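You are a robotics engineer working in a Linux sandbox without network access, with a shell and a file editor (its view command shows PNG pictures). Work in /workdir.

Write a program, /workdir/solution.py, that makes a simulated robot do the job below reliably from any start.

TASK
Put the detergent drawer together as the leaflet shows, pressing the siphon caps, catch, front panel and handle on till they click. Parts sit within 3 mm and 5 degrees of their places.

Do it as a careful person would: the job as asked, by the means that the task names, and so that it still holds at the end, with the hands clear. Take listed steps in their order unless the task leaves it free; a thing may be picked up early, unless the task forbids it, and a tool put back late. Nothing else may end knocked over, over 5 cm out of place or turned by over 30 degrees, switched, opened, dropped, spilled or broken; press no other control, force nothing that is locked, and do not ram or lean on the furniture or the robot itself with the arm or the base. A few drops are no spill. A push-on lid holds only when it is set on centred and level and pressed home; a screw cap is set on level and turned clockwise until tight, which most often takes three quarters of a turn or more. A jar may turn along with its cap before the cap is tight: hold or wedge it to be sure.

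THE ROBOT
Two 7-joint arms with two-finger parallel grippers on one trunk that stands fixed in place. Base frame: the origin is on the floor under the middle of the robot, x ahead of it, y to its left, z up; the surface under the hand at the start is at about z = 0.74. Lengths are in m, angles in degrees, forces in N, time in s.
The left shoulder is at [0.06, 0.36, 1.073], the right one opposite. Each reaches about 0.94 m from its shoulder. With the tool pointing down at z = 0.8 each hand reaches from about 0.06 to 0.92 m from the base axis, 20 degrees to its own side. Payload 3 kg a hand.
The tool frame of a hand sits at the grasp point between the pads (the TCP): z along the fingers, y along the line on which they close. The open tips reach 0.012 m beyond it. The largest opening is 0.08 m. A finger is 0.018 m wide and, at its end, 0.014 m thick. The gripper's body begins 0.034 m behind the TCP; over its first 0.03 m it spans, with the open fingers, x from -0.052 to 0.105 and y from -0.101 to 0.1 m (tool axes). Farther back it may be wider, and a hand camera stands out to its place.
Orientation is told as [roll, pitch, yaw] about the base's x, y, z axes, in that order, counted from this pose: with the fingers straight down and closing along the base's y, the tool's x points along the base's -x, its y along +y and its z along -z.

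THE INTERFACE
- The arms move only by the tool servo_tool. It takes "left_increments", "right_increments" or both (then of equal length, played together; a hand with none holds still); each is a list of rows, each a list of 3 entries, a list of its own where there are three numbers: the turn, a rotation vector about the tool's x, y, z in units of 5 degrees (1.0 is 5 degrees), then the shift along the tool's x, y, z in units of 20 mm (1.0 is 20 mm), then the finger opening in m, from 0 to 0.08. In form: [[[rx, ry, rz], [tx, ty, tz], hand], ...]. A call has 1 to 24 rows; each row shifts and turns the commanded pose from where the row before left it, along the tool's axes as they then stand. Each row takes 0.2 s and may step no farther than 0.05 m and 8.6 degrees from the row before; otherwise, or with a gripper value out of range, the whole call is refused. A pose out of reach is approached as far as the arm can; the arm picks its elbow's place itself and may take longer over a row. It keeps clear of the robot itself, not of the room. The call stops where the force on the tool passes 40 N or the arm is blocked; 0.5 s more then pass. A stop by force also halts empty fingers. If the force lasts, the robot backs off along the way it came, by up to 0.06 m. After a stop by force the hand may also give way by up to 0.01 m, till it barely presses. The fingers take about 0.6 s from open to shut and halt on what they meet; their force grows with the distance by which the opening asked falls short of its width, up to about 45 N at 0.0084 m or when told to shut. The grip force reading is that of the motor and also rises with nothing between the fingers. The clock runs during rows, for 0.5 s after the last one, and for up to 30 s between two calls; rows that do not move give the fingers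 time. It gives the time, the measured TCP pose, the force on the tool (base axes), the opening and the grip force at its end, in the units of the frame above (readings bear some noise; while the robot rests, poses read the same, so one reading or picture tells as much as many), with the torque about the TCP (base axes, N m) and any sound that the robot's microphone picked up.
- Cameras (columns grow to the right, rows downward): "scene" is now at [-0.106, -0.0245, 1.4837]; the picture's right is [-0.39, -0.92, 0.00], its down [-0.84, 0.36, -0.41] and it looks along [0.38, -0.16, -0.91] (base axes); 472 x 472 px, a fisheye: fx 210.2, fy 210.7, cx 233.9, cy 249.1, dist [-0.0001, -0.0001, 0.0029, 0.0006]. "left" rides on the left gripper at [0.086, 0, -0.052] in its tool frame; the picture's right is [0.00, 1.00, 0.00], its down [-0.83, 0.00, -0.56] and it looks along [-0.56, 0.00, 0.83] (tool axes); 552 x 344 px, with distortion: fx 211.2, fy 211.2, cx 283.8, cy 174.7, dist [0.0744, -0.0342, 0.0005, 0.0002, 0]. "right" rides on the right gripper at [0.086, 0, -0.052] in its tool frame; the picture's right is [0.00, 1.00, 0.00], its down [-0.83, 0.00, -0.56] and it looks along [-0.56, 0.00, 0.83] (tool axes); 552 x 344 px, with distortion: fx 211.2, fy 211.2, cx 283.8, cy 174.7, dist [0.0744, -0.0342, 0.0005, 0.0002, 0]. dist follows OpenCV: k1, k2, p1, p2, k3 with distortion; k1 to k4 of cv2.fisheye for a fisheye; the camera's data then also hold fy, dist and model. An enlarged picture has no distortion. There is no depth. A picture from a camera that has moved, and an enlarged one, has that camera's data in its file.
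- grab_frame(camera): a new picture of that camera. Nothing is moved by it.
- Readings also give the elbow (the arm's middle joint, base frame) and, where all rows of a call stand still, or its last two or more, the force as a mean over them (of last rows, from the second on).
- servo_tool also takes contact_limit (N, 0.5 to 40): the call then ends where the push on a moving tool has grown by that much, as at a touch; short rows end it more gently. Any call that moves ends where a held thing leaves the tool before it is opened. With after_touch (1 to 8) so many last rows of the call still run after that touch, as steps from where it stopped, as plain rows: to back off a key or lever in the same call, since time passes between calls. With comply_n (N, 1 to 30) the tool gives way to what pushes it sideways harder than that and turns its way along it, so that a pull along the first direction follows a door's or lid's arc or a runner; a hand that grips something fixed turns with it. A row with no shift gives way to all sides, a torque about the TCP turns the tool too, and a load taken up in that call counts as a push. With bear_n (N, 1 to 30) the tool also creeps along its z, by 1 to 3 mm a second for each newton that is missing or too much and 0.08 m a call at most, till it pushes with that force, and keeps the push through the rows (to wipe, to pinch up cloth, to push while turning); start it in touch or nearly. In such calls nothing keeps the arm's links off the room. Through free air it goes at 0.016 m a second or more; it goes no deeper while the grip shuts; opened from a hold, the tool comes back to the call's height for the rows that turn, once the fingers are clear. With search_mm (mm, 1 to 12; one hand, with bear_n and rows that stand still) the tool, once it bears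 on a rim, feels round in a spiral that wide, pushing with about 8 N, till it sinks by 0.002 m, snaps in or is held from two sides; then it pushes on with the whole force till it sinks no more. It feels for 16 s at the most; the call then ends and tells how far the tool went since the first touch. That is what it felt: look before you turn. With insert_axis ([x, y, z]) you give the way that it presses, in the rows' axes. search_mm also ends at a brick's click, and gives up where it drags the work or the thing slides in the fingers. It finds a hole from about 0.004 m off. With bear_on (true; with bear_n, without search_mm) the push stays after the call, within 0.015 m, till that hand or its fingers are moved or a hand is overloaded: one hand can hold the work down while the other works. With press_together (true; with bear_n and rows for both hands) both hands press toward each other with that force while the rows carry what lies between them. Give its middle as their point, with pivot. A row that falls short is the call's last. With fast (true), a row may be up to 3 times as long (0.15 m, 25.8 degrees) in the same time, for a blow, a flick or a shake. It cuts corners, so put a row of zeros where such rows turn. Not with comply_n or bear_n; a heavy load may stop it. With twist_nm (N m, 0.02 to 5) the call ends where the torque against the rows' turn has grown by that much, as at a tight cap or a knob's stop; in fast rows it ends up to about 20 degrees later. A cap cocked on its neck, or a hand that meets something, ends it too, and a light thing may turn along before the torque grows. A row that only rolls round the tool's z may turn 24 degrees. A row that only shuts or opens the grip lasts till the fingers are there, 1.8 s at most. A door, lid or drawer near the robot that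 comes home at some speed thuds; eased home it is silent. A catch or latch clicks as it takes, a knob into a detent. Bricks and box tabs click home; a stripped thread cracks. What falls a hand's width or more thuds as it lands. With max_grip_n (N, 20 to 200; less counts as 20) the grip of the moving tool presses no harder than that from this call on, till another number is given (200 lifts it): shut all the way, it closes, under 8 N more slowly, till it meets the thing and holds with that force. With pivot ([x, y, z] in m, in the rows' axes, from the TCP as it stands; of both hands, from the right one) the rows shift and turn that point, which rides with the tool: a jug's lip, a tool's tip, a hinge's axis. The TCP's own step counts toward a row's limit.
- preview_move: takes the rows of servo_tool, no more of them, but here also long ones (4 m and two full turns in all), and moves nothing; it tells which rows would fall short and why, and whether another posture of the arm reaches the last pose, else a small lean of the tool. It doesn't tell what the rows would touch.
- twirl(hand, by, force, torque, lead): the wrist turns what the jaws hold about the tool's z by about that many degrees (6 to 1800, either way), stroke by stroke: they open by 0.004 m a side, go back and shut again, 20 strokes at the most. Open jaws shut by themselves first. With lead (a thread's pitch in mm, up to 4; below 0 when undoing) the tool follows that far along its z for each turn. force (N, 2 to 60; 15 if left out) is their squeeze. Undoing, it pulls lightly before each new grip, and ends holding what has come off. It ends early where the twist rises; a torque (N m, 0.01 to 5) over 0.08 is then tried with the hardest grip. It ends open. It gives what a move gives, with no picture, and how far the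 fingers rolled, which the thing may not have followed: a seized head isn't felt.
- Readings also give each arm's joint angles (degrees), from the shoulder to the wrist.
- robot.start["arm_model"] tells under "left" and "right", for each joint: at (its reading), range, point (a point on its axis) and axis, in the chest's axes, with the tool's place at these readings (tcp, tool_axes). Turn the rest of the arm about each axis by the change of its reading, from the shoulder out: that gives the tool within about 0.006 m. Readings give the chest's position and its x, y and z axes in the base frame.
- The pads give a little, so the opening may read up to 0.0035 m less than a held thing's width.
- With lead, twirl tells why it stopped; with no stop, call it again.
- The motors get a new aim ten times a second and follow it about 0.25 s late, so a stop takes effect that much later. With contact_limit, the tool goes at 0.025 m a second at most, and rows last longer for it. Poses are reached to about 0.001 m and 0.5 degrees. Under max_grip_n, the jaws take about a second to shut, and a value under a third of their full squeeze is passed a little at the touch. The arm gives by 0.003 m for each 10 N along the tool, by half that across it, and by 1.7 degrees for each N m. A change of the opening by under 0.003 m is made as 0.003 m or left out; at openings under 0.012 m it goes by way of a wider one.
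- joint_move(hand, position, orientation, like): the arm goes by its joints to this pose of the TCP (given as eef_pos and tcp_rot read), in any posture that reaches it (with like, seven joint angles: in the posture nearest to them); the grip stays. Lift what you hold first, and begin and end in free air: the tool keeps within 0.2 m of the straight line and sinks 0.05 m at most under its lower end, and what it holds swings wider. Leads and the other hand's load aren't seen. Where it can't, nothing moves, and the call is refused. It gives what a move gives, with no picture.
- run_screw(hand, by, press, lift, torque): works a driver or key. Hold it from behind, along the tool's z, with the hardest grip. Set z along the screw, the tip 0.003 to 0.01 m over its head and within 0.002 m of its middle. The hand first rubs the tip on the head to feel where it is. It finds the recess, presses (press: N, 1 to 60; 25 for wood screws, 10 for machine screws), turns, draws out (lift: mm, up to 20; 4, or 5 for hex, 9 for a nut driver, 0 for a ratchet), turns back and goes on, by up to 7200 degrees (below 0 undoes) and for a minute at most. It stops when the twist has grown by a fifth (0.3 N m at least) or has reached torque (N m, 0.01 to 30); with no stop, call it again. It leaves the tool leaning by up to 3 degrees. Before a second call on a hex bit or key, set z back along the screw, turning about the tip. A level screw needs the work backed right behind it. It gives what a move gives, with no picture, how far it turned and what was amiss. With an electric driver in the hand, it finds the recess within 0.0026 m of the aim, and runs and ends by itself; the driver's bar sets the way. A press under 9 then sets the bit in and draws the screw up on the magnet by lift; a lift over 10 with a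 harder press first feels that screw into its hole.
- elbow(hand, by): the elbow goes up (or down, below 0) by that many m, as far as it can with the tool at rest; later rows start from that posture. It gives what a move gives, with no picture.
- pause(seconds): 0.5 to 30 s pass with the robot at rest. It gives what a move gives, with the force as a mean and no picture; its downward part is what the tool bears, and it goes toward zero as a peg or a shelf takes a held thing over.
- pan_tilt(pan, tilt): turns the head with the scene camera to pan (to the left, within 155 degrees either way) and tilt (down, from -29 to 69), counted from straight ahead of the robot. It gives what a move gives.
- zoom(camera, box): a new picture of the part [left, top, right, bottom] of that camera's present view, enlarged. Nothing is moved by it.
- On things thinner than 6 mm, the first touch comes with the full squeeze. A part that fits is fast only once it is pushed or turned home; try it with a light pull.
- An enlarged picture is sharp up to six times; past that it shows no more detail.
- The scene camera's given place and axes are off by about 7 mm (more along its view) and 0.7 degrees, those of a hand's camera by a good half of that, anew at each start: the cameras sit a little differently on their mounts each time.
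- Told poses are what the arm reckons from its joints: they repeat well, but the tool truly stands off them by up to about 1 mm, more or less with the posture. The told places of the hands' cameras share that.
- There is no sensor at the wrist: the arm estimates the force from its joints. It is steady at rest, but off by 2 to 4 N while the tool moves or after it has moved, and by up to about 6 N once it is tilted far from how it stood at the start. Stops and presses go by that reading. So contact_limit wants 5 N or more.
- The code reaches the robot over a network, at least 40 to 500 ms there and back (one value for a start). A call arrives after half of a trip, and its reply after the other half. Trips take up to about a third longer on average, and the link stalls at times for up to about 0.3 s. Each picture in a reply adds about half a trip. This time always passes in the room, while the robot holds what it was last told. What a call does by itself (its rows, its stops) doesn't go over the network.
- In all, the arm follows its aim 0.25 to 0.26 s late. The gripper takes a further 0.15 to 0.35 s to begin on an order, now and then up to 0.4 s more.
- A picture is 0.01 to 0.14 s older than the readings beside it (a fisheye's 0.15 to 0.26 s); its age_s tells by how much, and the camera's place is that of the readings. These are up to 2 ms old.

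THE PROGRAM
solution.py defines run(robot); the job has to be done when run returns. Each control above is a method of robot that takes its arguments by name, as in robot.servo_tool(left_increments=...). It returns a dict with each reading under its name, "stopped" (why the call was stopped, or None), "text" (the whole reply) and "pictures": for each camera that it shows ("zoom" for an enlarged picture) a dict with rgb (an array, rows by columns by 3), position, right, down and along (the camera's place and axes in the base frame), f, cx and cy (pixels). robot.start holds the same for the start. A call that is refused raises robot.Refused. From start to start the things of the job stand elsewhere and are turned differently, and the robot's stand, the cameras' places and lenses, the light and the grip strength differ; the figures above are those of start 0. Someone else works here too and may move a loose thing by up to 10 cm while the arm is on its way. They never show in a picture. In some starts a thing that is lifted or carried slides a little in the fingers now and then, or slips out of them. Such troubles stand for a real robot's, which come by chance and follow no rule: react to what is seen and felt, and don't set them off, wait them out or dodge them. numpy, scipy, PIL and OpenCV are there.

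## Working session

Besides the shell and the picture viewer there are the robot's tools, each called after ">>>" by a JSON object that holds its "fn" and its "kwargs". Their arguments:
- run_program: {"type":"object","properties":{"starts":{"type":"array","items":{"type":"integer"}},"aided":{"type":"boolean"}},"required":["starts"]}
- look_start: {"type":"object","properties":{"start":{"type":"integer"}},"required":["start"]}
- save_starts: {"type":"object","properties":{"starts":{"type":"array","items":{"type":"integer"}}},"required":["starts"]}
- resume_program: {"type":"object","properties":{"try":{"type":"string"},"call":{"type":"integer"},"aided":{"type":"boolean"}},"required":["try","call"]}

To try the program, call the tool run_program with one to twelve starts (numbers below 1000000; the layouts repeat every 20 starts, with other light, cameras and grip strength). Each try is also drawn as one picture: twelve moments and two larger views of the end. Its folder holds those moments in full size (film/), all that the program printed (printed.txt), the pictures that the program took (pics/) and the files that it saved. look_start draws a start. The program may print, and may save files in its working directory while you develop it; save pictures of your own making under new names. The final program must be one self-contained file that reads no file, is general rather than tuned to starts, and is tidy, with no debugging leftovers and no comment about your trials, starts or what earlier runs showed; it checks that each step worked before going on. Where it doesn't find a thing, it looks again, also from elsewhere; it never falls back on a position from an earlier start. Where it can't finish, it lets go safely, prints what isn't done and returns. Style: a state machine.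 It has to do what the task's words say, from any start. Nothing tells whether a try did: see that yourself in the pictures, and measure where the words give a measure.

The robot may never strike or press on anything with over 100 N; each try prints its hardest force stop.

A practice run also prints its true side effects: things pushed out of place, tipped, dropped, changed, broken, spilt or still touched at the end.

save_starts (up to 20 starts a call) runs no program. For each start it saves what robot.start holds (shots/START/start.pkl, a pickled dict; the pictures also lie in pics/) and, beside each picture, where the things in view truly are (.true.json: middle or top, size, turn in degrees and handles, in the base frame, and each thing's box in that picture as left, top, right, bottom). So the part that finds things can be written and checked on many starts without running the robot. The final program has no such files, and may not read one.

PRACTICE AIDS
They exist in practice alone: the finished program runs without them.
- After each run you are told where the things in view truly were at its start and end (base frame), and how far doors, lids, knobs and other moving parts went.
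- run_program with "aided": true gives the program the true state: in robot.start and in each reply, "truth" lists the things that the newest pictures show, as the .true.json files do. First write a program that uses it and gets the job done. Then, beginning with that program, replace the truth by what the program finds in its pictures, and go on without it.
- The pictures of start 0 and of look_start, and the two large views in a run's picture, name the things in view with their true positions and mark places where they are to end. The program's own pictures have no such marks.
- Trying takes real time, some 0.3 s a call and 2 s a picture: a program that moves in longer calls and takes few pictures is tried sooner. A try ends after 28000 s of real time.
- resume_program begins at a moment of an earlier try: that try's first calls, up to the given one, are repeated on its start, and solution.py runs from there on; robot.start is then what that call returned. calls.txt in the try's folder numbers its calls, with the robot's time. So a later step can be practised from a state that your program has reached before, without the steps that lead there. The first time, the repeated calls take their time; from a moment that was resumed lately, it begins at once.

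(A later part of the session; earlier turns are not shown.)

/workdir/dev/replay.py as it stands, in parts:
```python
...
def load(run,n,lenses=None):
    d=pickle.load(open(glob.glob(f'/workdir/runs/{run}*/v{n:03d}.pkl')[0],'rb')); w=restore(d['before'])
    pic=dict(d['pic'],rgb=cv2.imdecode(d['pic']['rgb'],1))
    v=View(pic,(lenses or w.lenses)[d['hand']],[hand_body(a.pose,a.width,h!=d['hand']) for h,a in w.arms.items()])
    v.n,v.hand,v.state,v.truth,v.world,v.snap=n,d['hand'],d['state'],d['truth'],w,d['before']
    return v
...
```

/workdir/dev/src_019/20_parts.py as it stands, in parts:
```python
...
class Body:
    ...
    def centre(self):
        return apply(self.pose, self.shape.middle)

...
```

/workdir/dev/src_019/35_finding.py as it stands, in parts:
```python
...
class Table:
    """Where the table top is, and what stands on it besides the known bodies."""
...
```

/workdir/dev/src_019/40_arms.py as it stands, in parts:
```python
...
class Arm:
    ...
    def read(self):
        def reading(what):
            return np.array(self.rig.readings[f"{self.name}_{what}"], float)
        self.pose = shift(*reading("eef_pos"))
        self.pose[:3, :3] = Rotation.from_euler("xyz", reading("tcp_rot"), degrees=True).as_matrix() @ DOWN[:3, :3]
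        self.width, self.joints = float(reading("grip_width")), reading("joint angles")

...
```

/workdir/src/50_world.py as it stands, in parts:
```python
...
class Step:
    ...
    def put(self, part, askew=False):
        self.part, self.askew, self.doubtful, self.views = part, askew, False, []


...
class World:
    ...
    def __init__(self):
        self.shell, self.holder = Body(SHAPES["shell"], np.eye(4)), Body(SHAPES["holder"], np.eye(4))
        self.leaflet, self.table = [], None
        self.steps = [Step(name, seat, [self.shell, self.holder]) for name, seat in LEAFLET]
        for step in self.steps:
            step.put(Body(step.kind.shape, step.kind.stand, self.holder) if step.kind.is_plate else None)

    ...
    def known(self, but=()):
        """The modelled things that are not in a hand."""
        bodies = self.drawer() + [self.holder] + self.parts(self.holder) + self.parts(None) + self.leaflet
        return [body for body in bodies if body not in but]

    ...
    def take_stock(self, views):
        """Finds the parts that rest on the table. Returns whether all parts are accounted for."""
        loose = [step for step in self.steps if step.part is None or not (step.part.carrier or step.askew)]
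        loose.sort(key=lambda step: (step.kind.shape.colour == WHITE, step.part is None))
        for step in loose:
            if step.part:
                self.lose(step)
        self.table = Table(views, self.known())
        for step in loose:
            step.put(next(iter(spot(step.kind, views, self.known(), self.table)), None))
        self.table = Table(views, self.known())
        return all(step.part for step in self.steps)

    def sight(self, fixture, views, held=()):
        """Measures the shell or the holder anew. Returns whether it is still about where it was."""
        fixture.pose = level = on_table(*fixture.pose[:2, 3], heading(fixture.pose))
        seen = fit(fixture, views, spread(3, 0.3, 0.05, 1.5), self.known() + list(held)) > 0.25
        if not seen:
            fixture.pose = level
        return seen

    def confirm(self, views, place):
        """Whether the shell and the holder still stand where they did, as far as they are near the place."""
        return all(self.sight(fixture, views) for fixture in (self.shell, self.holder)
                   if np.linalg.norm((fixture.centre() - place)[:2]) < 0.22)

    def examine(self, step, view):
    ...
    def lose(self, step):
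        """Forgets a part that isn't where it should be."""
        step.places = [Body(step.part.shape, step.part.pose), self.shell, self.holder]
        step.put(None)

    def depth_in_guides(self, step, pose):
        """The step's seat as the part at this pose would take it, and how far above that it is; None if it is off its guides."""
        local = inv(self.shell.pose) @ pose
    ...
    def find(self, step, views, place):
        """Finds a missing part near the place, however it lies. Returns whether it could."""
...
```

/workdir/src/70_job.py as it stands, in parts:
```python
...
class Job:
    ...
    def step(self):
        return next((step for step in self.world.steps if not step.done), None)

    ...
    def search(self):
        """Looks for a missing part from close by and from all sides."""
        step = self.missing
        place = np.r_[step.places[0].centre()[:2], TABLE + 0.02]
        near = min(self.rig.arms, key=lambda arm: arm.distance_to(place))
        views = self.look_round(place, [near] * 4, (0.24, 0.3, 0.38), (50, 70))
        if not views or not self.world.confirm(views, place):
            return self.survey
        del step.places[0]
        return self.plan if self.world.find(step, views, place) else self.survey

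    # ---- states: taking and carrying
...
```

```bash
cd /workdir && cat src/30_views.py
```

```text
# ---------------------------------------------------------------- pictures and edge fitting

@dataclass(eq=False)
class Lens:
    """What has been learnt about one camera: its mount's error, focal error and colour cast."""
    error: np.ndarray = field(default_factory=lambda: np.zeros(7))
    cast: np.ndarray = field(default_factory=lambda: np.zeros(2))


LENS_SPREAD = np.array([4 * MM] * 3 + [0.007] * 3 + [0.002])
WOBBLE = np.array([0.4 * MM] * 3 + [0.001] * 3)


def likeness(chroma, colour):
    """From 0 to 1: how well each chroma value fits a colour, which shade makes paler."""
    colour = np.array(colour, np.float32)
    size = float(colour @ colour)
    share = np.clip(chroma @ colour / size, 0.7, 1.8)[..., None] if size > 0.1 else 1.0
    spread = 0.11 + 0.09 * size ** 0.5
    return np.exp(-0.5 * ((chroma - share * colour) ** 2).sum(-1) / spread ** 2)


class View:
    """One picture of a hand camera, with what is needed to project into it."""

    def __init__(self, picture, lens, hidden_by=()):
        self.lens, self.hidden_by, self.wobble, self.play = lens, list(hidden_by), np.zeros(6), 1.0
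        self.rgb = np.asarray(picture["rgb"])
        self.size = np.array(self.rgb.shape[1::-1])
        self.told = shift(*picture["position"])
        axes = np.array([picture["right"], picture["down"], picture["along"]], float).T
        self.told[:3, :3] = Rotation.from_matrix(axes).as_matrix()
        self.f, self.middle = float(picture["f"]), np.array([picture["cx"], picture["cy"]], float)
        self.bend = tuple(picture.get("dist", (0.0, 0.0))[:2])
        self.smooth = cv2.GaussianBlur(self.rgb.astype(np.float32), (0, 0), 0.8) + 8

    def pose(self):
        return self.told @ twist(self.lens.error[:6]) @ twist(self.wobble)

    def chroma(self, colours):
        return np.log(colours[..., ::2] / colours[..., 1:2]) - self.lens.cast.astype(np.float32)

    def project(self, points):
        """Pixels and depths of points in the base frame."""
        local = apply(inv(self.pose()), points)
        flat = local[..., :2] / np.maximum(local[..., 2:], 1e-3)
        square = np.minimum((flat ** 2).sum(-1, keepdims=True), 2.2)
        flat = flat * (1 + self.bend[0] * square + self.bend[1] * square ** 2)
        return flat * self.f * (1 + self.lens.error[6]) + self.middle, local[..., 2]

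    def inside(self, pixels, margin=0):
        return ((pixels >= margin) & (pixels <= self.size - 1 - margin)).all(-1)

    def sample(self, pixels, image=None):
        pixels = pixels.astype(np.float32)
        image = self.smooth if image is None else image
        return cv2.remap(image, pixels[..., 0], pixels[..., 1], cv2.INTER_LINEAR, borderMode=cv2.BORDER_REPLICATE)

    def learn_cast(self):
        """Takes the lens's colour cast from the mat."""
        for _ in range(2):
            chroma = self.chroma(self.smooth)
            mat = chroma[(chroma[..., 0] < -0.12) & (chroma[..., 1] < 0)]
            if len(mat) > 2000:
                self.lens.cast = self.lens.cast + np.median(mat, axis=0) - MAT

    def shares(self):
        """For each colour, how surely each pixel has that one rather than another."""
        chroma = self.chroma(self.smooth)
        fits = np.array([likeness(chroma, colour) ** 2 for colour in COLOURS])
        return dict(zip(COLOURS, (fits / (fits.sum(0) + 0.003)).astype(np.float32)))

    def covered(self, bodies, margin):
        """The pixels that show these bodies, grown by the margin, or a hand."""
        mask = np.zeros(self.rgb.shape[:2], np.uint8)
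        for body in list(bodies) + self.hidden_by:
            for piece in body.shape.pieces:
                first, second = np.triu_indices(min(len(piece), 8), 1)
                along = np.linspace(0, 1, 3 + int(body.shape.radius / 0.03))[:, None, None]
                points = np.vstack([piece, *(piece[first] * along + piece[second] * (1 - along))])
                pixels, depth = self.project(apply(body.pose, points))
                ahead = (depth > 0.01) & (np.abs(pixels - self.middle) < 8 * self.f).all(1)
                if ahead.sum() > 2:
                    hull = cv2.convexHull(np.round(pixels[ahead]).astype(np.int32))
                    grown = (1.5 * MM if body in self.hidden_by else margin) * self.f / np.median(depth[ahead])
                    cv2.fillConvexPoly(mask, hull, 1)
                    cv2.polylines(mask, [hull], True, 1, int(np.clip(2 * grown, 1, 80)))
        return mask


class Trace:
    """A body's visible edge points in one view, each with the picture's edges found across it."""
    PEAKS = 4

    def __init__(self, view, body, others, reach, most=400):
        self.view, self.body = view, body
        shape, eye = body.shape, view.pose()[:3, 3]
        toward = unit(apply(inv(body.pose), eye) - shape.points)
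        facing = np.stack([(shape.one * toward).sum(1), (shape.two * toward).sum(1)], 1)
        rim = (facing > 0).sum(1) == 1
        world = apply(body.pose, shape.points)
        pixels, depth = view.project(world)
        keep = (rim | (shape.sharp & (facing > 0).all(1))) & view.inside(pixels, 4) & (depth > 0.02)
        keep = np.flatnonzero(keep & (np.abs((shape.tangents * toward).sum(1)) < 0.95))
        thinning = max(1.0, len(keep) / (2 * most))
        keep = keep[np.arange(0, len(keep) - 0.5, thinning).astype(int)]
        keep = keep[~body.hides(world[keep], eye)]
        for other in others:
            if other is not body:
                keep = keep[~other.hides(world[keep], eye)]
        for other in view.hidden_by:
            keep = keep[~other.hides(world[keep], eye, 1.5 * MM)]
        self.count, self.index = len(keep), keep
        self.world, self.pixels, self.rim = world[keep], pixels[keep], rim[keep]
        self.scale = view.f / depth[keep]
        self.length = shape.step * thinning
        if self.count:
            self._search(facing[keep], reach)

    def _search(self, facing, reach):
        view, shape, axes = self.view, self.body.shape, self.body.pose[:3, :3]
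        one, two = shape.one[self.index] @ axes.T, shape.two[self.index] @ axes.T
        first = np.where(self.rim, facing[:, 0] > 0, one[:, 2] > two[:, 2])[:, None]
        main, other = np.where(first, one, two), np.where(first, two, one)
        along = view.project(self.world + shape.tangents[self.index] @ axes.T * MM)[0] - self.pixels
        outward = unit(other - main * (main * other).sum(1, keepdims=True))
        normal = unit(along[:, ::-1] * (1, -1))
        side = ((view.project(self.world + outward * MM)[0] - self.pixels) * normal).sum(1, keepdims=True)
        self.normal = np.where(side < 0, -normal, normal)

        span = int(np.clip(reach * np.median(self.scale), 3, 90)) + 4
        across = np.arange(-span, span + 1.0)
        line = self.pixels[:, None] + self.normal[:, None] * across[:, None]
        stride = along * np.where(shape.sharp[self.index], 0.4, 0.2)[:, None] * shape.step / MM
        colours = np.mean([view.sample(line + k * stride[:, None]) for k in (-1, -0.5, 0, 0.5, 1)], 0)
        slope = colours[:, 2:] - colours[:, :-2]
        steep = np.linalg.norm(slope, axis=2)
        before, here, after = steep[:, 1:-3], steep[:, 2:-2], steep[:, 3:-1]
        peak = (here > before) & (here >= after) & view.inside(line[:, 3:-3], 2)
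        offset = across[3:-3] + 0.5 * (after - before) / np.maximum(2 * here - before - after, 1e-6)

        own = likeness(view.chroma(colours), shape.colour)
        darker = np.log(colours[:, 1:-5].sum(2) / colours[:, 5:-1].sum(2))
        lit = (main[:, 2] > 0.7) & (~self.rim | (shape.colour == WHITE))
        contrast = np.where(lit[:, None], np.maximum(darker, -0.15 * darker), 0.8 * np.abs(darker))
        contrast = contrast + self.rim[:, None] * 0.4 * np.maximum(own[:, :-6] - own[:, 6:], 0)
        fitting = np.maximum(own[:, :-6], own[:, 1:-5])
        strength = peak * np.minimum(1, 0.1 + 2 * fitting) * contrast ** 2 / (contrast ** 2 + 0.08 ** 2)
        strength *= 0.5 + 0.5 * contrast / (contrast + 0.25)
        best = np.argsort(-strength, axis=1)[:, :self.PEAKS + span // 12]
        self.strength = np.take_along_axis(strength, best, 1)
        self.offset = np.where(self.strength > 0, np.take_along_axis(offset, best, 1), 1e3)
        self.noise = np.hypot(0.5, 0.3 * MM * self.scale)

    def gradients(self):
        """Pixels that each edge moves for a step of the body (base axes) and of the lens."""
        camera = self.view.pose()
        local = apply(inv(camera), self.world)
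        radial = (self.normal * local[:, :2]).sum(1)
        pull = np.c_[self.normal, -radial / local[:, 2]] * self.scale[:, None]
        force = pull @ camera[:3, :3].T
        by_body = np.c_[force, np.cross(self.world - self.body.centre(), force)]
        return by_body, np.c_[-pull, -np.cross(local, pull), radial * self.scale]

    def matches(self, moved=0.0, slack=0.0):
        """The weight and offset of the best edge near each point, after it has moved by so many pixels."""
        width = np.hypot(self.noise * 1.3, slack * self.scale)[:, None]
        rest = self.offset - np.asarray(moved)[..., None]
        weight = self.strength * np.exp(-0.5 * (rest / width) ** 2)
        total = weight.sum(-1) + 1e-9
        return weight.max(-1), (weight * rest).sum(-1) / total

    def trust(self):
        return min(1.0, self.length / 0.012) / self.noise ** 2


def nudged(body, step):
    """The body's pose after a shift and a turn about its centre, both in base axes."""
    about = shift(*body.centre())
    return about @ twist(step) @ inv(about) @ body.pose


def offset_from(body, pose):
    """The step that leads from the given pose to the body's."""
    about = shift(*apply(pose, body.shape.middle))
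    return untwist(inv(about) @ body.pose @ inv(pose) @ about)


def spread(across, up, tilt, yaw):
    """How far a pose may be off, as a matrix: sideways and upward in mm, tilted and turned in degrees."""
    return np.diag(np.r_[np.array([across, across, up]) * MM, np.radians([tilt, tilt, yaw])])


def slide_in(tool, body, slip, swing):
    """How far a body may be off in the fingers: it slips (mm) and swings (degrees) between the pads."""
    axes, lever = tool[:3, :3], body.centre() - tool[:3, 3]
    turns = axes * np.radians([0.7, swing, 0.7])
    return np.block([[axes * np.array([slip, 0.6, slip]) * MM, np.cross(turns.T, lever).T], [np.zeros((3, 3)), turns]])


def traces_of(body, views, others, reach):
    return [t for t in (Trace(v, body, others, reach) for v in views) if t.count >= 5]


def edge_score(body, views, others=()):
    """The share of the body's visible edges that the pictures show, and their length."""
    traces = traces_of(body, views, others, 1.5 * MM)
    length = sum(t.count * t.length for t in traces)
    return sum(t.matches()[0].sum() * t.length for t in traces) / max(length, 1e-6), length


def fit(body, views, doubt, others=(), tries=60):
    """Moves the body to where its edges suit the views best, within the doubt. Returns the edge score."""
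    start, sizes = body.pose.copy(), np.linalg.norm(doubt, axis=1)
    reach = 2 * (sizes[:3].max() + sizes[3:].max() * body.shape.radius * 0.7)
    random = np.random.default_rng(0)
    coarse = np.geomspace(max(reach / 5, 0.4 * MM), 0.3 * MM, 9)
    for count, slacks in ((tries, coarse), (1, (0.6 * MM, 0.3 * MM, 0, 0)), (1, (0, 0))):
        traces = traces_of(body, views, others, reach if count > 1 else 2.5 * MM)
        if not traces:
            return 0.0
        slopes = [t.gradients()[0] @ doubt for t in traces]
        done = np.linalg.solve(doubt, offset_from(body, start))
        steps = random.normal(size=(count, 6)) * (np.arange(count) > 0)[:, None]
        for slack in slacks:
            normal, target, gain = np.tile(np.eye(6), (count, 1, 1)), -(done + steps), 0.0
            for trace, slope in zip(traces, slopes):
                weight, rest = trace.matches(steps @ slope.T, slack)
                gain = gain + weight.sum(1) * trace.length / 0.012
                weight = weight * trace.trust()
                normal += (weight @ (slope[:, :, None] * slope[:, None]).reshape(-1, 36)).reshape(-1, 6, 6)
                target += (weight * rest) @ slope
            steps = steps + np.linalg.solve(normal, target[..., None])[..., 0]
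        best = np.argmax(gain - 0.05 * ((done + steps) ** 2).sum(1))
        body.pose = nudged(body, doubt @ steps[best])
    return edge_score(body, views, others)[0]


def support(body, views, others=()):
    """The length of the body's edges that the views bear out beyond chance, each view being fitted on its own."""
    total = 0.0
    for view in views:
        seen = Body(body.shape, body.pose)
        fit(seen, [view], spread(0.7, 0.3, 0.2, 1), others, 6)
        score, length = edge_score(seen, [view], others)
        total += (score - 0.25) * length
    return total


def pin(view, body, doubt, others=()):
    """Moves the view, not the body, till the body's edges suit it. Returns the edge score."""
    seen = Body(body.shape, body.pose.copy())
    score = fit(seen, [view], doubt, [other for other in others if other is not body])
    view.wobble = untwist(inv(view.told @ twist(view.lens.error[:6])) @ body.pose @ inv(seen.pose) @ view.pose())
    return score


def adjust(doubts, views, others=(), lenses=(), slacks=(0.6 * MM, 0.3 * MM, 0)):
    """Fits the bodies and the given lenses together. Each view may stand off its told place a little."""
    bodies, lenses = list(doubts), list(lenses)
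    starts = [b.pose.copy() for b in bodies]
    others = bodies + [other for other in others if other not in bodies]
    scales = block_diag(*doubts.values(), *[np.diag(LENS_SPREAD)] * len(lenses), *[np.diag(WOBBLE * v.play) for v in views])
    at_lens = 6 * len(bodies)
    at_view = at_lens + 7 * len(lenses)
    for slack in slacks:
        done = [offset_from(b, s) for b, s in zip(bodies, starts)] + [k.error for k in lenses] + [v.wobble for v in views]
        done = np.linalg.solve(scales, np.concatenate(done))
        traces, slopes = [], []
        for i, body in enumerate(bodies):
            for trace in traces_of(body, views, others, 2.5 * slack + 2 * MM):
                by_body, by_lens = trace.gradients()
                k = at_view + 6 * views.index(trace.view)
                slope = np.zeros((trace.count, len(scales)))
                slope[:, 6 * i:6 * i + 6], slope[:, k:k + 6] = by_body, by_lens[:, :6]
                if trace.view.lens in lenses:
                    j = at_lens + 7 * lenses.index(trace.view.lens)
                    slope[:, j:j + 7] = by_lens
                traces.append(trace)
                slopes.append(slope @ scales)
        step = np.zeros(len(scales))
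        for _ in range(5):
            normal, target = np.eye(len(scales)), -(done + step)
            for trace, slope in zip(traces, slopes):
                weight, rest = trace.matches(slope @ step, slack)
                normal += slope.T @ (slope * (weight * trace.trust())[:, None])
                target += slope.T @ (weight * trace.trust() * rest)
            step += np.linalg.solve(normal, target)
        step = scales @ step
        for body, pose in [(body, nudged(body, step[6 * i:6 * i + 6])) for i, body in enumerate(bodies)]:
            body.pose = pose
        for i, lens in enumerate(lenses):
            lens.error = lens.error + step[at_lens + 7 * i:at_lens + 7 * i + 7]
        for i, view in enumerate(views):
            view.wobble = view.wobble + step[at_view + 6 * i:at_view + 6 * i + 6]
```

```bash
cd /workdir && cat dev/ed.py && python3 - <<'E'
exec(open('dev/ed.py').read())
import re
def rep(f,a,b):
    s=open(f).read(); assert s.count(a)==1,(f,a,s.count(a)); open(f,'w').write(s.replace(a,b))
W='src/50_world.py'; J='src/70_job.py'
rep(W,"        self.leaflet, self.table = [], None\n","        self.leaflet, self.table = [], None\n        self.surveyed = False       # whether the table has been looked over since a part last went missing\n")
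rep(W,"        self.table = Table(views, self.known())\n        return all(step.part for step in self.steps)","        self.table, self.surveyed = Table(views, self.known()), True\n        return all(step.part for step in self.steps)")
rep(W,"""        return all(self.sight(fixture, views) for fixture in (self.shell, self.holder)
                   if np.linalg.norm((fixture.centre() - place)[:2]) < 0.22)
""","""        near = [body for body in (self.shell, self.holder) if np.linalg.norm((body.centre() - place)[:2]) < 0.22]
        return all([self.sight(body, views) for body in near]) or self.surveyed
""")
rep(W,"        step.put(None)\n\n    def depth","        step.put(None)\n        self.surveyed = False\n\n    def depth")
rep(J,"""        if not views or not self.world.confirm(views, place):
            return self.survey
        del step.places[0]
        return self.plan if self.world.find(step, views, place) else self.survey
""","""        if not self.world.confirm(views, place):
            return self.survey
        del step.places[0]
        return self.plan if views and self.world.find(step, views, place) else self.survey
""")
E
echo '019_start80 s108_search' > dev/resume_at.txt; python3 dev/build.py dev/log.py dev/resume.py; ls runs | tail -12; cat dev/t_case.py; grep -n "c10[0-9] \|c11[0-9] " runs/019_start80/log.txt | head -20
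```

```text
def sub(p,*pairs):
    p='/workdir/'+p; s=open(p).read()
    for a,b in zip(pairs[::2],pairs[1::2]):
        assert a in s,(p,a)
        s=s.replace(a,b)
    open(p,'w').write(s)
def between(p,a,b,new):
    p='/workdir/'+p; s=open(p).read(); i=s.index(a); j=s.index(b,i+1) if b else len(s)
    open(p,'w').write(s[:i]+new+s[j:])
2372 lines
017_start77
017_start78
017_start79
018_start79
019_start80
019_start81
019_start82
019_start83
019_start84
019_start85
019_start86
019_start87
"""usage: t_case.py RUN:SNAP:STEPINDEX ...  plans from logged snapshots"""
exec(open('/workdir/dev/replay.py').read())
def describe(m,w):
    if m is None: return 'NO PLAN'
    if m.body is w.shell: return 'slide'
    if not m.width: return 'drag %s %s'%(m.arm.name,((m.goal-m.body.pose)[:2,3]*1e3).round())
    s='%s w%.0f lean %.0f hold %s'%(m.arm.name[0],m.width*1e3,lean_of(m.tool()),show(m.hold))
    if m.then: return s+' HAND %.0f/%.0f at %s -> %s %s'%(lean_of(m.goal@m.hold),lean_of(m.goal@m.then.hold),(m.goal[:3,3]*100).round(),show(m.then.hold),'seat early %.0f'%(m.then.early*1e3) if m.then.goal is None else 'down')
    return s+(' seat early %.0f'%(m.early*1e3) if m.goal is None else ' down '+show(m.rest))
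if __name__=='__main__':
  for a in sys.argv[1:]:
    run,snap,idx=a.split(':'); w,P=offline(run,snap); s=w.steps[int(idx)]; t=time.time()
    if s.askew and (np.abs(apply(inv(w.shell.pose),s.part.centre()))<w.shell.shape.high)[:2].all(): s.part.ride(w.shell)
    m=P.plan(s); print(a,s.name,describe(m,w),'easy' if P.limits is EASY else 'TIGHT','%.0fs'%(time.time()-t),flush=True)
83:PLAN flap c108 t281 v29
85:APPROACH flap c108 t281 v29
91:GRASP flap c112 t293 v30
92:    c114 r servo {'contact_limit': 8} z15.2 F [-2.1 -0.1  1.5] w53.3 
95:APPROACH flap c117 t304 v30
101:PLAN flap c119 t305 v31
103:APPROACH flap c119 t305 v31
```

>>> {"fn": "resume_program", "kwargs": {"try": "019_start80", "call": 108, "aided": true}}

```text
start 80: the program ran to its end; ended at 726 s after 221 calls; force stops 0; side effects: none; picture: runs/020_start80/film.png
truly, at the start (base frame, m): drawer shell middle [0.64, -0.074, 0.765], turned -86.0 degrees; long divider middle [0.522, 0.232, 0.781], turned 14.0 degrees; short divider middle [0.483, 0.162, 0.781], turned -76.0 degrees; liquid flap middle [0.454, 0.273, 0.781], turned -76.0 degrees; softener insert middle [0.727, -0.229, 0.77], turned -70.0 degrees; siphon cap middle [0.471, -0.191, 0.749], turned 49.0 degrees; siphon cap middle [0.521, -0.213, 0.756], turned -60.0 degrees; stop catch middle [0.429, -0.325, 0.755], turned -90.0 degrees; front panel middle [0.578, 0.246, 0.788], turned -76.0 degrees; pull handle middle [0.78, -0.409, 0.754], turned -4.0 degrees; slotted holder middle [0.522, 0.232, 0.757], turned -76.0 degrees
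truly, at the end (base frame, m): drawer shell middle [0.601, -0.093, 0.765], turned -86.0 degrees; long divider middle [0.606, -0.105, 0.775], turned 94.0 degrees; short divider middle [0.608, -0.138, 0.775], turned -86.0 degrees; liquid flap middle [0.602, -0.06, 0.775], turned 94.0 degrees; softener insert middle [0.554, -0.141, 0.774], turned -86.0 degrees; siphon cap middle [0.678, -0.133, 0.764], turned -56.0 degrees; siphon cap middle [0.554, -0.142, 0.764], turned -171.0 degrees; stop catch middle [0.71, -0.05, 0.79], turned -86.0 degrees; front panel middle [0.487, -0.101, 0.78], turned -86.0 degrees; pull handle middle [0.476, -0.102, 0.804], turned -86.0 degrees; slotted holder middle [0.521, 0.231, 0.757], turned -75.0 degrees
The drawer is put together.
```

```bash
cd /workdir && python3 dev/summ.py 020 && sed -n 1,60p runs/020_start80/log.txt | cut -c1-260
```

```text
020_start80 END t726 calls 329 views 42 cpu 16 real 463 
    | flap c108:p<R>aglcHlcAIok | short c150:p<L>aglc[J]AIPok | cap c175:p<L>DRokRok | insert c235:Rok | catch c253:Rok | panel c273:Lok | handle c305:Rok | None c326:p FIN(c326) 
PLAN flap c108 t281 v0
    move right flap [656.6 -18.9 953.9 | 43.9 -9.6 -174.6] pick [613.2 -457.0 751.8 | -180.0 0.0 -178.1] w45 cost 1.5 early 0
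    then [627.3 -13.4 982.4 | -133.9 9.6 5.4] [692.7 13.4 977.6 | 135.0 15.0 0.0] take [-34.5 0.0 41.5 | -180.0 7.5 -180.0] give [33.0 10.2 22.5 | -90.0 0.0 180.0] early 26
APPROACH flap c108 t281 v0
    fit flap [1] 0.74 [-0.8 0.0 -0.6 | 0.0 2.1 0.0]
    fit flap [1] 0.12 [5.1 -0.0 5.4 | -0.0 -7.6 0.0]
    fit flap [1] 0.08 [-2.1 0.0 -0.8 | 0.0 3.2 -0.0]
    fit flap [1] 0.06 [5.8 -0.0 0.3 | -0.0 -15.0 -0.0]
    fit flap [1] 0.74 [0.4 -0.0 -0.3 | -0.0 0.2 0.0]
GRASP flap c111 t287 v1
    home 3 [0.1 0.4 -0.3 | 0.2 -0.2 -0.3]
    c115 r servo {'contact_limit': 8} z12.3 F [-1.7  0.5  2.7] w56.9 
    shut w43.6
LIFT flap c116 t296 v1
CARRY flap c117 t298 v1
    posture off right 41 [ -13.6   30.9   41.   105.1   36.4   49.6 -182.5]
HAND_OVER flap c121 t310 v1
    fit flap [2] 0.74 [-0.2 0.3 -0.3 | 0.0 0.5 0.2]
    fit flap [2] 0.73 [-0.2 0.3 -0.3 | 0.1 0.5 0.3]
    fit flap [2] 0.74 [-0.2 0.3 -0.3 | 0.1 0.5 0.3]
    fit flap [2, 3] 0.61 [-0.0 -0.2 0.1 | 0.3 0.3 0.4]
    fit flap [2, 3] 0.61 [-0.0 -0.2 0.1 | 0.3 0.3 0.4]
    fit flap [2, 3] 0.61 [-0.0 -0.2 0.1 | 0.3 0.3 0.4]
    home 3 [-0.1 -0.0 -0.3 | 0.1 0.2 -0.1]
    c129 l servo {'contact_limit': 8} z237.8 F [-1.7  0.3  1.8] w15.5 
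    shut w2.5
LIFT flap c135 t338 v3
CARRY flap c136 t340 v3
ALIGN flap c138 t345 v3
    fit shell [4] 0.40 [0.3 -1.9 0.6 | -0.0 -0.0 -0.2]
    posture off right 42 [-15.  -11.2  41.9 152.8  24.3  25.8 -33.5]
    fit shell [6] 0.58 [-0.6 0.9 -0.5 | 0.1 0.0 0.3]
    fit flap [5, 6] 0.57 [-0.8 -0.4 1.7 | 0.5 -0.3 0.3]
    fit flap [5, 6] 0.57 [-0.9 -0.4 1.7 | 0.5 -0.2 0.3]
    fit flap [5, 6] 0.57 [-0.9 -0.4 1.7 | 0.5 -0.2 0.3]
    in hand [0.8 -1.1 -1.3 | -0.6 -0.3 -0.2] shell [601.7 -92.7 740.7 | 0.0 -0.0 -85.7]
INSERT flap c143 t351 v6
    home 2 [-0.6 -0.6 -0.2 | -0.0 0.0 0.1]
    c146 l servo {'contact_limit': 8} z71.1 F [-1.3  0.1  0.6] w2.5 
    part at [0.2 -0.7 26.2 | 0.0 0.0 0.0]
LET_GO flap c146 t358 v6
CHECK flap c148 t361 v6
    fit shell [7] 0.41 [0.0 -0.4 0.3 | -0.0 -0.1 0.2]
    fit flap [7] 0.61 [0.2 -0.2 0.2 | 0.2 -0.1 0.1]
PLAN short divider c150 t363 v7
    move left short divider seat pick [480.8 162.2 803.6 | -179.1 -0.1 104.6] w3 cost 0.7 early 0
APPROACH short divider c150 t363 v7
    posture off left 39 [ 63.9  10.5 -37.  143.7  14.3  29.5 -60.6]
    fit holder [8] 0.84 [-0.1 1.0 -0.0 | 0.0 0.0 -0.1]
    fit short divider [8] 0.49 [0.5 0.5 0.0 | 0.6 -0.0 0.5]
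GRASP short divider c153 t367 v8
    home 3 [0.2 0.7 0.2 | -0.3 0.1 -0.2]
    c157 l servo {'contact_limit': 8} z63.7 F [-1.6  1.4  0.5] w15.1 
    shut w2.9
LIFT short divider c158 t375 v8
CARRY short divider c159 t377 v8
    c161 r joint {} z204.9 F [-1.3 -1.   2. ] w79.9 
ALIGN short divider c164 t388 v8
    fit shell [9] 0.53 [-0.2 -0.4 0.6 | 0.0 0.0 -0.0]
    fit shell [11] 0.52 [1.2 0.9 -0.1 | 0.1 0.1 -0.1]
```

View /workdir/runs/020_start80/film.png

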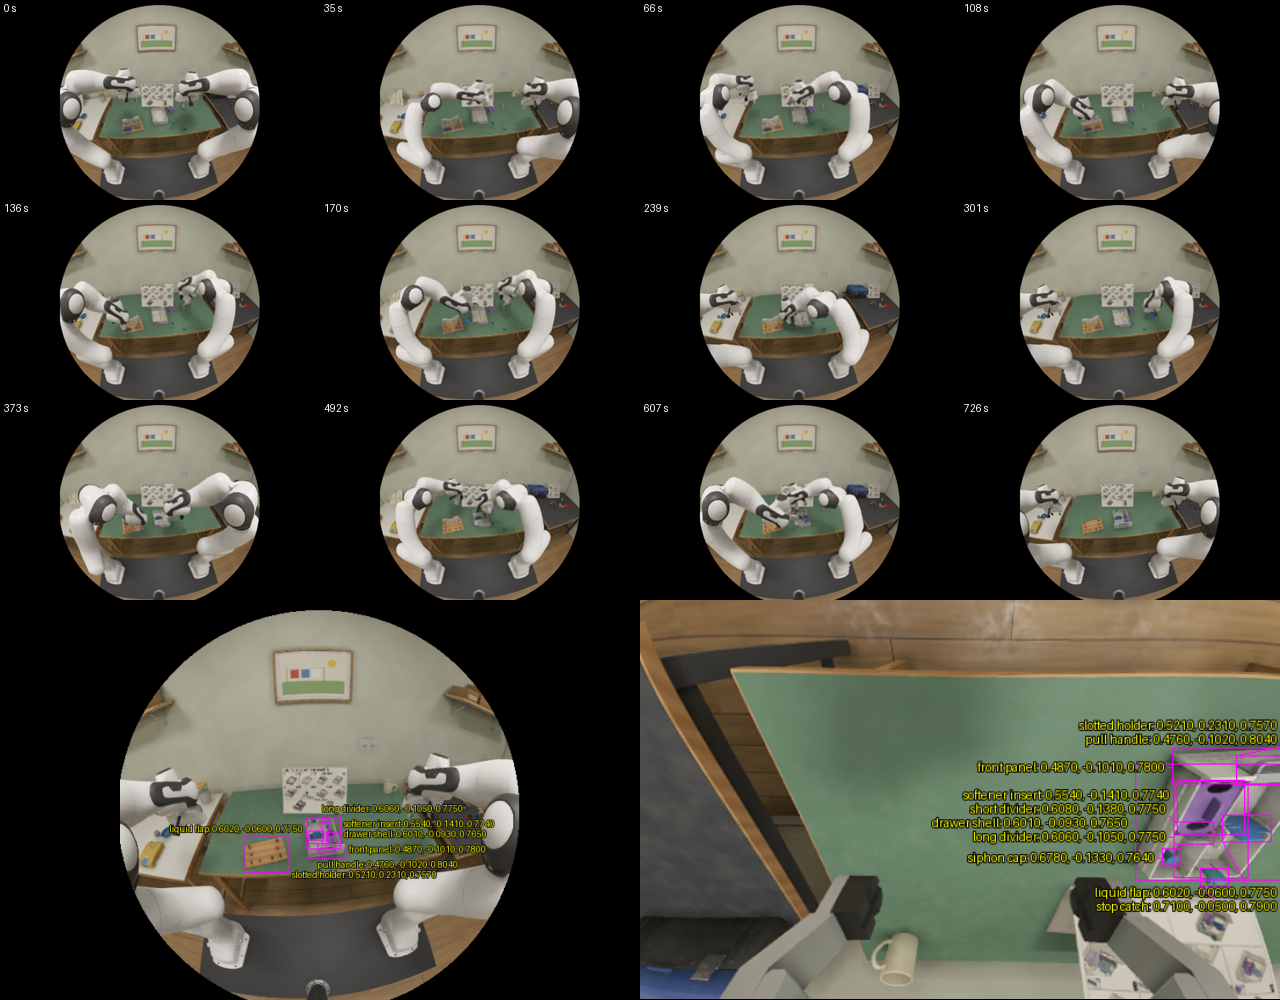

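```bash
cd /workdir && echo '019_start85 s409_search' > dev/resume_at.txt
```

```text
(no output)
```

>>> {"fn": "resume_program", "kwargs": {"try": "019_start85", "call": 409, "aided": true}}

```text
start 85: the program ran to its end; ended at 1602 s after 262 calls; force stops 1, the hardest at 40 N; side effects: none; picture: runs/021_start85/film.png
truly, at the start (base frame, m): drawer shell middle [0.528, -0.147, 0.765], turned -123.0 degrees; long divider middle [0.549, 0.149, 0.781], turned -19.0 degrees; short divider middle [0.478, 0.112, 0.781], turned -109.0 degrees; liquid flap middle [0.516, 0.221, 0.781], turned -109.0 degrees; softener insert middle [0.612, -0.352, 0.77], turned -172.0 degrees; siphon cap middle [0.498, -0.354, 0.749], turned -168.0 degrees; siphon cap middle [0.492, -0.426, 0.756], turned -83.0 degrees; stop catch middle [0.404, -0.347, 0.748], turned -75.0 degrees; front panel middle [0.605, 0.13, 0.788], turned -109.0 degrees; pull handle middle [0.62, -0.512, 0.754], turned -29.0 degrees; slotted holder middle [0.549, 0.149, 0.757], turned -109.0 degrees; leaflet middle [0.895, -0.177, 0.873], turned -86.0 degrees
truly, at the end (base frame, m): drawer shell middle [0.53, -0.142, 0.765], turned -124.0 degrees; long divider middle [0.526, -0.154, 0.775], turned 56.0 degrees; short divider middle [0.507, -0.182, 0.775], turned -124.0 degrees; liquid flap middle [0.551, -0.117, 0.775], turned -123.0 degrees; softener insert middle [0.463, -0.152, 0.774], turned -124.0 degrees; siphon cap middle [0.565, -0.221, 0.764], turned -57.0 degrees; stop catch middle [0.641, -0.179, 0.796], turned 53.0 degrees; front panel middle [0.415, -0.015, 0.752], turned -138.0 degrees; pull handle middle [0.409, -0.093, 0.765], turned -131.0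 degrees
Not done: handle
```

```bash
cd /workdir && python3 dev/summ.py 021 && python3 dev/summ.py 019_start85 && sed -n 1,110p runs/021_start85/log.txt | cut -c1-250
```

```text
021_start85 END t1602 calls 671 views 72 cpu 90 real 566 
    | handle c409:p<R>ap<R>aglcHlcDp<R>aglcAIPoUp SEARCH(c470) [not found] SURVEY(c482) p<R>a SEARCH(c492) [not found] SURVEY(c503) p<L>a SEARCH(c530) [not found] SURVEY(c544) p<L>a SEARCH(c574) [not found] SURVEY(c589) p<L>a SEARCH(c600) [askew]p<R>ag[missed w27.6]ag[missed w27.6]ag[missed w27.6]ag[missed w27.6]ag[missed w27.6]ag[missed w27.6]ag[missed w27.6] GIVEUP(c669) 
019_start85 END t1224 calls 462 views 117 cpu 238 real 1473 
    | long c0: SURVEY(c0) p<R>aglc[let fall 18/20] DROPPED(c45)  SEARCH(c46) [askew]p<R>aglcA DROPPED(c67)  SEARCH(c68) [at seat]pU | flap c83:p<L>aglcAIcAcAI DROPPED(c111)  SEARCH(c112) [at seat]pU | short c129:Rok | cap c149:p<R>Dp<R>DRokRok | insert c218:p<R>aglc[let fall 12/23] DROPPED(c229)  SEARCH(c230) [askew]p<R>DRok | catch c276:p<L>ap<L>a[short][J]glcDp<R>a[J]glcAIP*ok | panel c337:p<L>aglc[let fall 10/12] DROPPED(c348)  SEARCH(c349) [askew]Rok | handle c386:p<R>aglc[let fall 10/18] DROPPED(c397)  SEARCH(c398) [level]p[no plan] SURVEY(c409) p[no plan] SURVEY(c418) p[no plan] SURVEY(c426) p[no plan] SURVEY(c434) p[no plan] SURVEY(c442) p[no plan] SURVEY(c450) p[no plan] GIVEUP(c458)  | None c460:p FIN(c460) 
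PLAN handle c409 t939 v0
    move right handle [659.1 -16.8 976.6 | -64.0 -73.3 -27.0] pick [456.6 -303.4 757.4 | -180.0 30.0 -70.5] w29 cost 2.9 early 0
    then [666.3 -9.6 1003.6 | -145.0 -63.2 58.0] [653.7 9.6 956.4 | -145.0 63.2 122.0] take [-24.1 0.0 23.4 | 180.0 -15.0 180.0] give [26.8 -0.0 10.8 | 0.0 -30.0 -0.0] early 0
APPROACH handle c409 t939 v0
    fit handle [1] 0.49 [3.1 1.6 -0.1 | 0.0 -0.0 0.8]
    fit handle [1] 0.20 [0.9 -0.0 -2.7 | 0.0 -1.5 -0.0]
    fit handle [1] 0.31 [4.5 -0.4 0.1 | 0.0 -0.0 4.3]
    fit handle [1] 0.36 [-1.4 0.3 0.0 | 0.0 0.0 4.3]
    fit handle [1] 0.00 [0.2 -0.4 0.0 | -0.0 -0.0 1.6]
PLAN handle c412 t945 v1
    move right handle [659.1 -16.7 976.6 | -64.0 -73.3 -27.0] pick [539.0 -315.1 757.4 | -180.0 30.0 -55.8] w29 cost 2.9 early 0
    then [666.3 -9.6 1003.5 | -145.0 -63.2 58.0] [653.7 9.6 956.5 | -145.0 63.2 122.0] take [-24.1 0.0 23.4 | 180.0 -15.0 180.0] give [26.7 -0.0 10.6 | -0.0 -30.0 0.0] early 0
APPROACH handle c412 t945 v1
    fit handle [2] 0.54 [2.2 0.8 -0.1 | 0.0 -0.0 0.7]
    fit handle [2] 0.33 [2.0 -0.1 0.4 | -0.0 0.6 0.0]
    fit handle [2] 0.33 [-1.2 2.2 -0.0 | 0.0 0.0 -0.6]
    fit handle [2] 0.29 [1.8 -0.0 -1.6 | -0.0 4.0 0.0]
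    fit handle [2] 0.54 [0.2 0.9 -0.1 | 0.0 -0.0 -0.1]
GRASP handle c415 t950 v2
    home 3 [0.2 -0.1 0.2 | 0.5 -0.2 0.1]
    c419 r servo {'contact_limit': 8} z17.8 F [0.9 0.1 2.2] w41.0 
    shut w28.1
LIFT handle c420 t960 v2
CARRY handle c421 t962 v2
HAND_OVER handle c425 t978 v2
    fit handle [3] 0.62 [-0.2 0.0 0.0 | -1.0 -0.1 -0.4]
    fit handle [3] 0.62 [-0.5 0.0 0.1 | -1.0 -0.1 -0.4]
    fit handle [3] 0.62 [-0.5 0.0 0.1 | -1.0 -0.1 -0.4]
    fit handle [3, 4] 0.51 [0.4 0.4 0.0 | -1.1 -0.1 -0.6]
    fit handle [3, 4] 0.51 [0.5 0.4 0.0 | -1.1 -0.2 -0.5]
    fit handle [3, 4] 0.51 [0.5 0.4 0.0 | -1.1 -0.2 -0.6]
    c432 l servo {'contact_limit': 8} z214.5 F [ 0.1  2.4 -1.7] w40.6 
    shut w28.6
LIFT handle c436 t1000 v4
CARRY handle c437 t1002 v4
SET_DOWN handle c438 t1007 v4
    fit handle [5] 0.50 [1.2 0.2 0.4 | -0.2 0.8 1.1]
    fit handle [5] 0.50 [1.4 0.2 0.3 | -0.2 0.7 1.1]
    fit handle [5] 0.49 [1.5 0.2 0.4 | -0.2 0.5 1.1]
    c441 l servo {'contact_limit': 6} z22.7 F [0.4 0.6 1.1] w28.6 
PLAN handle c443 t1015 v5
    move right handle seat pick [670.0 0.0 763.5 | 180.0 0.0 0.0] w29 cost 0.1 early 0
APPROACH handle c443 t1015 v5
    posture off left 45 [ 23.3 -36.  -41.7 147.8 -25.8  63.4  -0.4]
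    fit handle [6] 0.67 [-3.6 1.7 0.1 | 0.0 0.0 -0.4]
    fit handle [6] 0.35 [-1.5 1.5 -0.1 | 0.0 0.0 0.1]
    fit handle [6] 0.35 [0.6 0.0 -2.8 | 0.0 0.5 0.0]
    fit handle [6] 0.23 [-1.0 -0.0 4.2 | -0.0 0.9 -0.0]
    fit handle [6] 0.68 [-3.0 -0.5 0.1 | 0.0 0.0 -0.4]
GRASP handle c449 t1031 v6
    c452 r servo {'contact_limit': 8} z23.4 F [0.4 0.2 1.9] w40.6 
    shut w27.6
LIFT handle c453 t1039 v6
CARRY handle c454 t1041 v6
ALIGN handle c455 t1047 v6
    fit shell [7] 0.58 [-2.5 -3.5 0.3 | 0.0 0.0 -0.8]
    fit shell [9] 0.60 [-0.0 1.6 -0.2 | 0.0 0.1 -0.1]
    fit handle [8, 9] 0.47 [-0.8 -0.5 1.3 | -0.5 0.4 0.0]
    fit handle [8, 9] 0.47 [-0.7 -0.5 1.3 | -0.5 0.4 0.0]
    fit handle [8, 9] 0.47 [-0.7 -0.5 1.3 | -0.5 0.3 0.0]
    in hand [-0.3 0.3 -0.6 | -0.6 -0.8 -0.0] shell [531.9 -143.7 740.4 | 0.0 0.1 -123.5]
INSERT handle c459 t1053 v9
    home 2 [-0.2 0.6 0.2 | -0.1 -0.2 -0.1]
    c462 r servo {'contact_limit': 8} z70.7 F [0.3 0.4 4. ] w27.6 
    part at [0.3 -0.3 -2.5 | -0.1 0.3 0.1]
PRESS handle c462 t1061 v9
    c463 r servo {'contact_limit': 20} z66.5 F [-0.4  0.1  2.6] w27.6 stopped in row 10 : 
    c464 r servo {'contact_limit': 31} z62.3 F [0.3 0.7 0.5] w27.6 stopped in row 11 : the force on the tool passed its limit at 40 N ; the commanded pose is now the measured one
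    part at [-0.4 1.7 -10.9 | 0.8 -0.7 -0.1]
LET_GO handle c464 t1067 v9
PUSH handle c466 t1070 v9
    c469 r servo {'contact_limit': 8} z85.3 F [ 0.2 -0.4  2.4] w0.0 
PLAN handle c470 t1080 v9
SEARCH handle c470 t1080 v9
    find handle [10, 11, 12, 13] [424. -72. 760.] False truth [([0.412, -0.09, 0.766], -131.0, 85)]
    ! not found
SURVEY handle c482 t1113 v13
    settle [0.38 0.44 0.37 0.46] wobble [0.65 0.23 0.51 0.38]
    lens [array([ 0.1 ,  1.69, -1.34, -0.21, -0.17, -0.08]), array([-0.77,  4.08, -6.59,  0.1 , -0.01, -0.22])] shell [532.6 -145.0 740.0 | 0.0 -0.0 -123.7] [[566, -221], [462, -152], [462, -152], [642, -176], [390, -47]]
PLAN handle c490 t1136 v17
    move right handle [640.0 -420.0 740.0 | 0.0 0.0 60.0] pick [363.9 -47.4 763.2 | 180.0 -22.5 0.0] w29 cost 2.7 early 0
APPROACH handle c490 t1136 v17
    fit handle [18] 0.09 [2.9 2.6 0.0 | -0.0 0.0 -7.9]
SEARCH handle c492 t1147 v18
    find handle [19, 20, 21, 22] [390. -47. 760.] False truth [([0.412, -0.09, 0.766], -131.0, 85)]
    ! not found
SURVEY handle c503 t1172 v22
    settle [0.37 0.44 0.36 0.46] wobble [0.57 0.34 0.46 0.26]
    settle [0.37 0.44 0.36 0.46 0.27 0.44 0.38 0.47] wobble [0.54 0.39 0.43 0.32 0.87 0.51 0.63 0.24]
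    settle [0.37 0.44 0.36 0.46 0.28 0.44 0.38 0.47 0.   0.48 0.3  0.34] wobble [0.53 0.34 0.42 0.26 0.9  0.47 0.66 0.23 0.26 0.48 0.33 0.4 ]
    lens [array([ 0.1 ,  1.69, -1.34, -0.21, -0.17, -0.08]), array([-0.77,  4.08, -6.59,  0.1 , -0.01, -0.22])] shell [532.7 -144.8 740.0 | 0.0 0.0 -123.8] [[566, -221], [462, -152], [462, -152], [642, -176], [384, -47]]
    cpu 24
PLAN handle c528 t1243 v34
    move left handle [583.1 14.7 968.1 | -51.9 -22.9 164.5] pick [351.1 -47.4 753.8 | 180.0 -15.0 -0.0] w28 cost 1.9 early 0
    then [553.8 10.9 988.4 | 144.7 10.9 -6.1] [606.2 -10.9 971.6 | -125.2 27.4 -8.8] take [-25.5 0.0 23.5 | 180.0 7.5 180.0] give [32.9 0.7 14.0 | 90.0 0.0 -165.0] early 0
APPROACH handle c528 t1243 v34
    fit handle [35] 0.09 [-0.1 0.0 -3.3 | -0.0 9.4 -0.0]
SEARCH handle c530 t1261 v35
    find handle [36, 37, 38, 39] [384. -47. 760.] False truth [([0.412, -0.09, 0.766], -131.0, 85)]
    ! not found
SURVEY handle c544 t1302 v39
    settle [0.38 0.45 0.35 0.46] wobble [0.63 0.3  0.55 0.2 ]
    settle [0.38 0.45 0.36 0.46 0.3  0.46 0.39 0.48] wobble [0.6  0.32 0.52 0.26 0.79 0.58 0.59 0.22]
    settle [0.38 0.45 0.36 0.46 0.29 0.46 0.39 0.48 0.   0.48 0.3  0.34] wobble [0.58 0.29 0.52 0.21 0.81 0.51 0.59 0.19 0.29 0.46 0.41 0.36]
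    lens [array([ 0.1 ,  1.69, -1.34, -0.21, -0.17, -0.08]), array([-0.77,  4.08, -6.59,  0.1 , -0.01, -0.22])] shell [532.7 -144.8 740.0 | 0.0 0.0 -123.8] [[566, -221], [462, -152], [462, -152], [642, -176], [384, -47]]
    cpu 25
PLAN handle c571 t1374 v51
    move left handle [583.1 14.7 968.1 | -51.9 -22.9 164.5] pick [351.1 -47.4 753.8 | 180.0 -15.0 -0.0] w28 cost 1.9 early 0
    then [553.8 10.9 988.4 | 144.7 10.9 -6.1] [606.2 -10.9 971.6 | -125.2 27.4 -8.8] take [-25.5 0.0 23.5 | 180.0 7.5 180.0] give [32.9 0.7 14.0 | 90.0 0.0 -165.0] early 0
APPROACH handle c571 t1374 v51
```

```bash
cd /workdir && python3 - <<'E'
import pickle,glob
for f in [sorted(glob.glob('runs/019_start85/v*.pkl'))[-3], 'runs/021_start85/v001.pkl','runs/021_start85/v007.pkl']:
    d=pickle.load(open(f,'rb')); print(f)
    for t in d['truth'] or []:
        if any(k in t['name'] for k in ('panel','catch','handle')): print('   ',t['name'],t['centre'],t['yaw'],t['tilt'])
E
```

```text
runs/019_start85/v115.pkl
    stop catch [0.644, -0.177, 0.79] 57.0 0
    front panel [0.435, -0.084, 0.78] -123.0 0
    pull handle [0.447, -0.278, 0.754] -71.0 180
runs/021_start85/v001.pkl
    stop catch [0.64, -0.178, 0.796] 54.0 30
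    front panel [0.416, -0.016, 0.752] -137.0 89
    pull handle [0.523, -0.294, 0.754] -56.0 180
runs/021_start85/v007.pkl
    stop catch [0.64, -0.178, 0.796] 54.0 30
    front panel [0.416, -0.016, 0.752] -137.0 89
    pull handle [0.425, -0.078, 0.841] -123.0 0
```

```bash
cd /workdir; python3 dev/t_lost.py 019 10 20 34 41 44 2>&1 | cut -c1-220
```

```text
10 019_start82 short divider NOT FOUND [([0.532, 0.072, 0.796], 157.0, 68)] [0.63 0.06 0.76]
20 019_start83 catch NOT FOUND [([0.697, -0.135, 0.759], -74.0, 0)] [ 0.72 -0.08  0.76]
34 019_start86 short divider NOT FOUND [([0.609, -0.089, 0.775], 7.0, 90)] [ 0.61 -0.09  0.76]
41 019_start87 short divider NOT FOUND [([0.701, 0.001, 0.747], 8.0, 93)] [0.69 0.03 0.76]
44 019_start87 short divider askew off [ 98. -97.  44.] tilt 89 yaw 89 ([0.534, -0.26, 0.745], 89.0, 90) 4s
```

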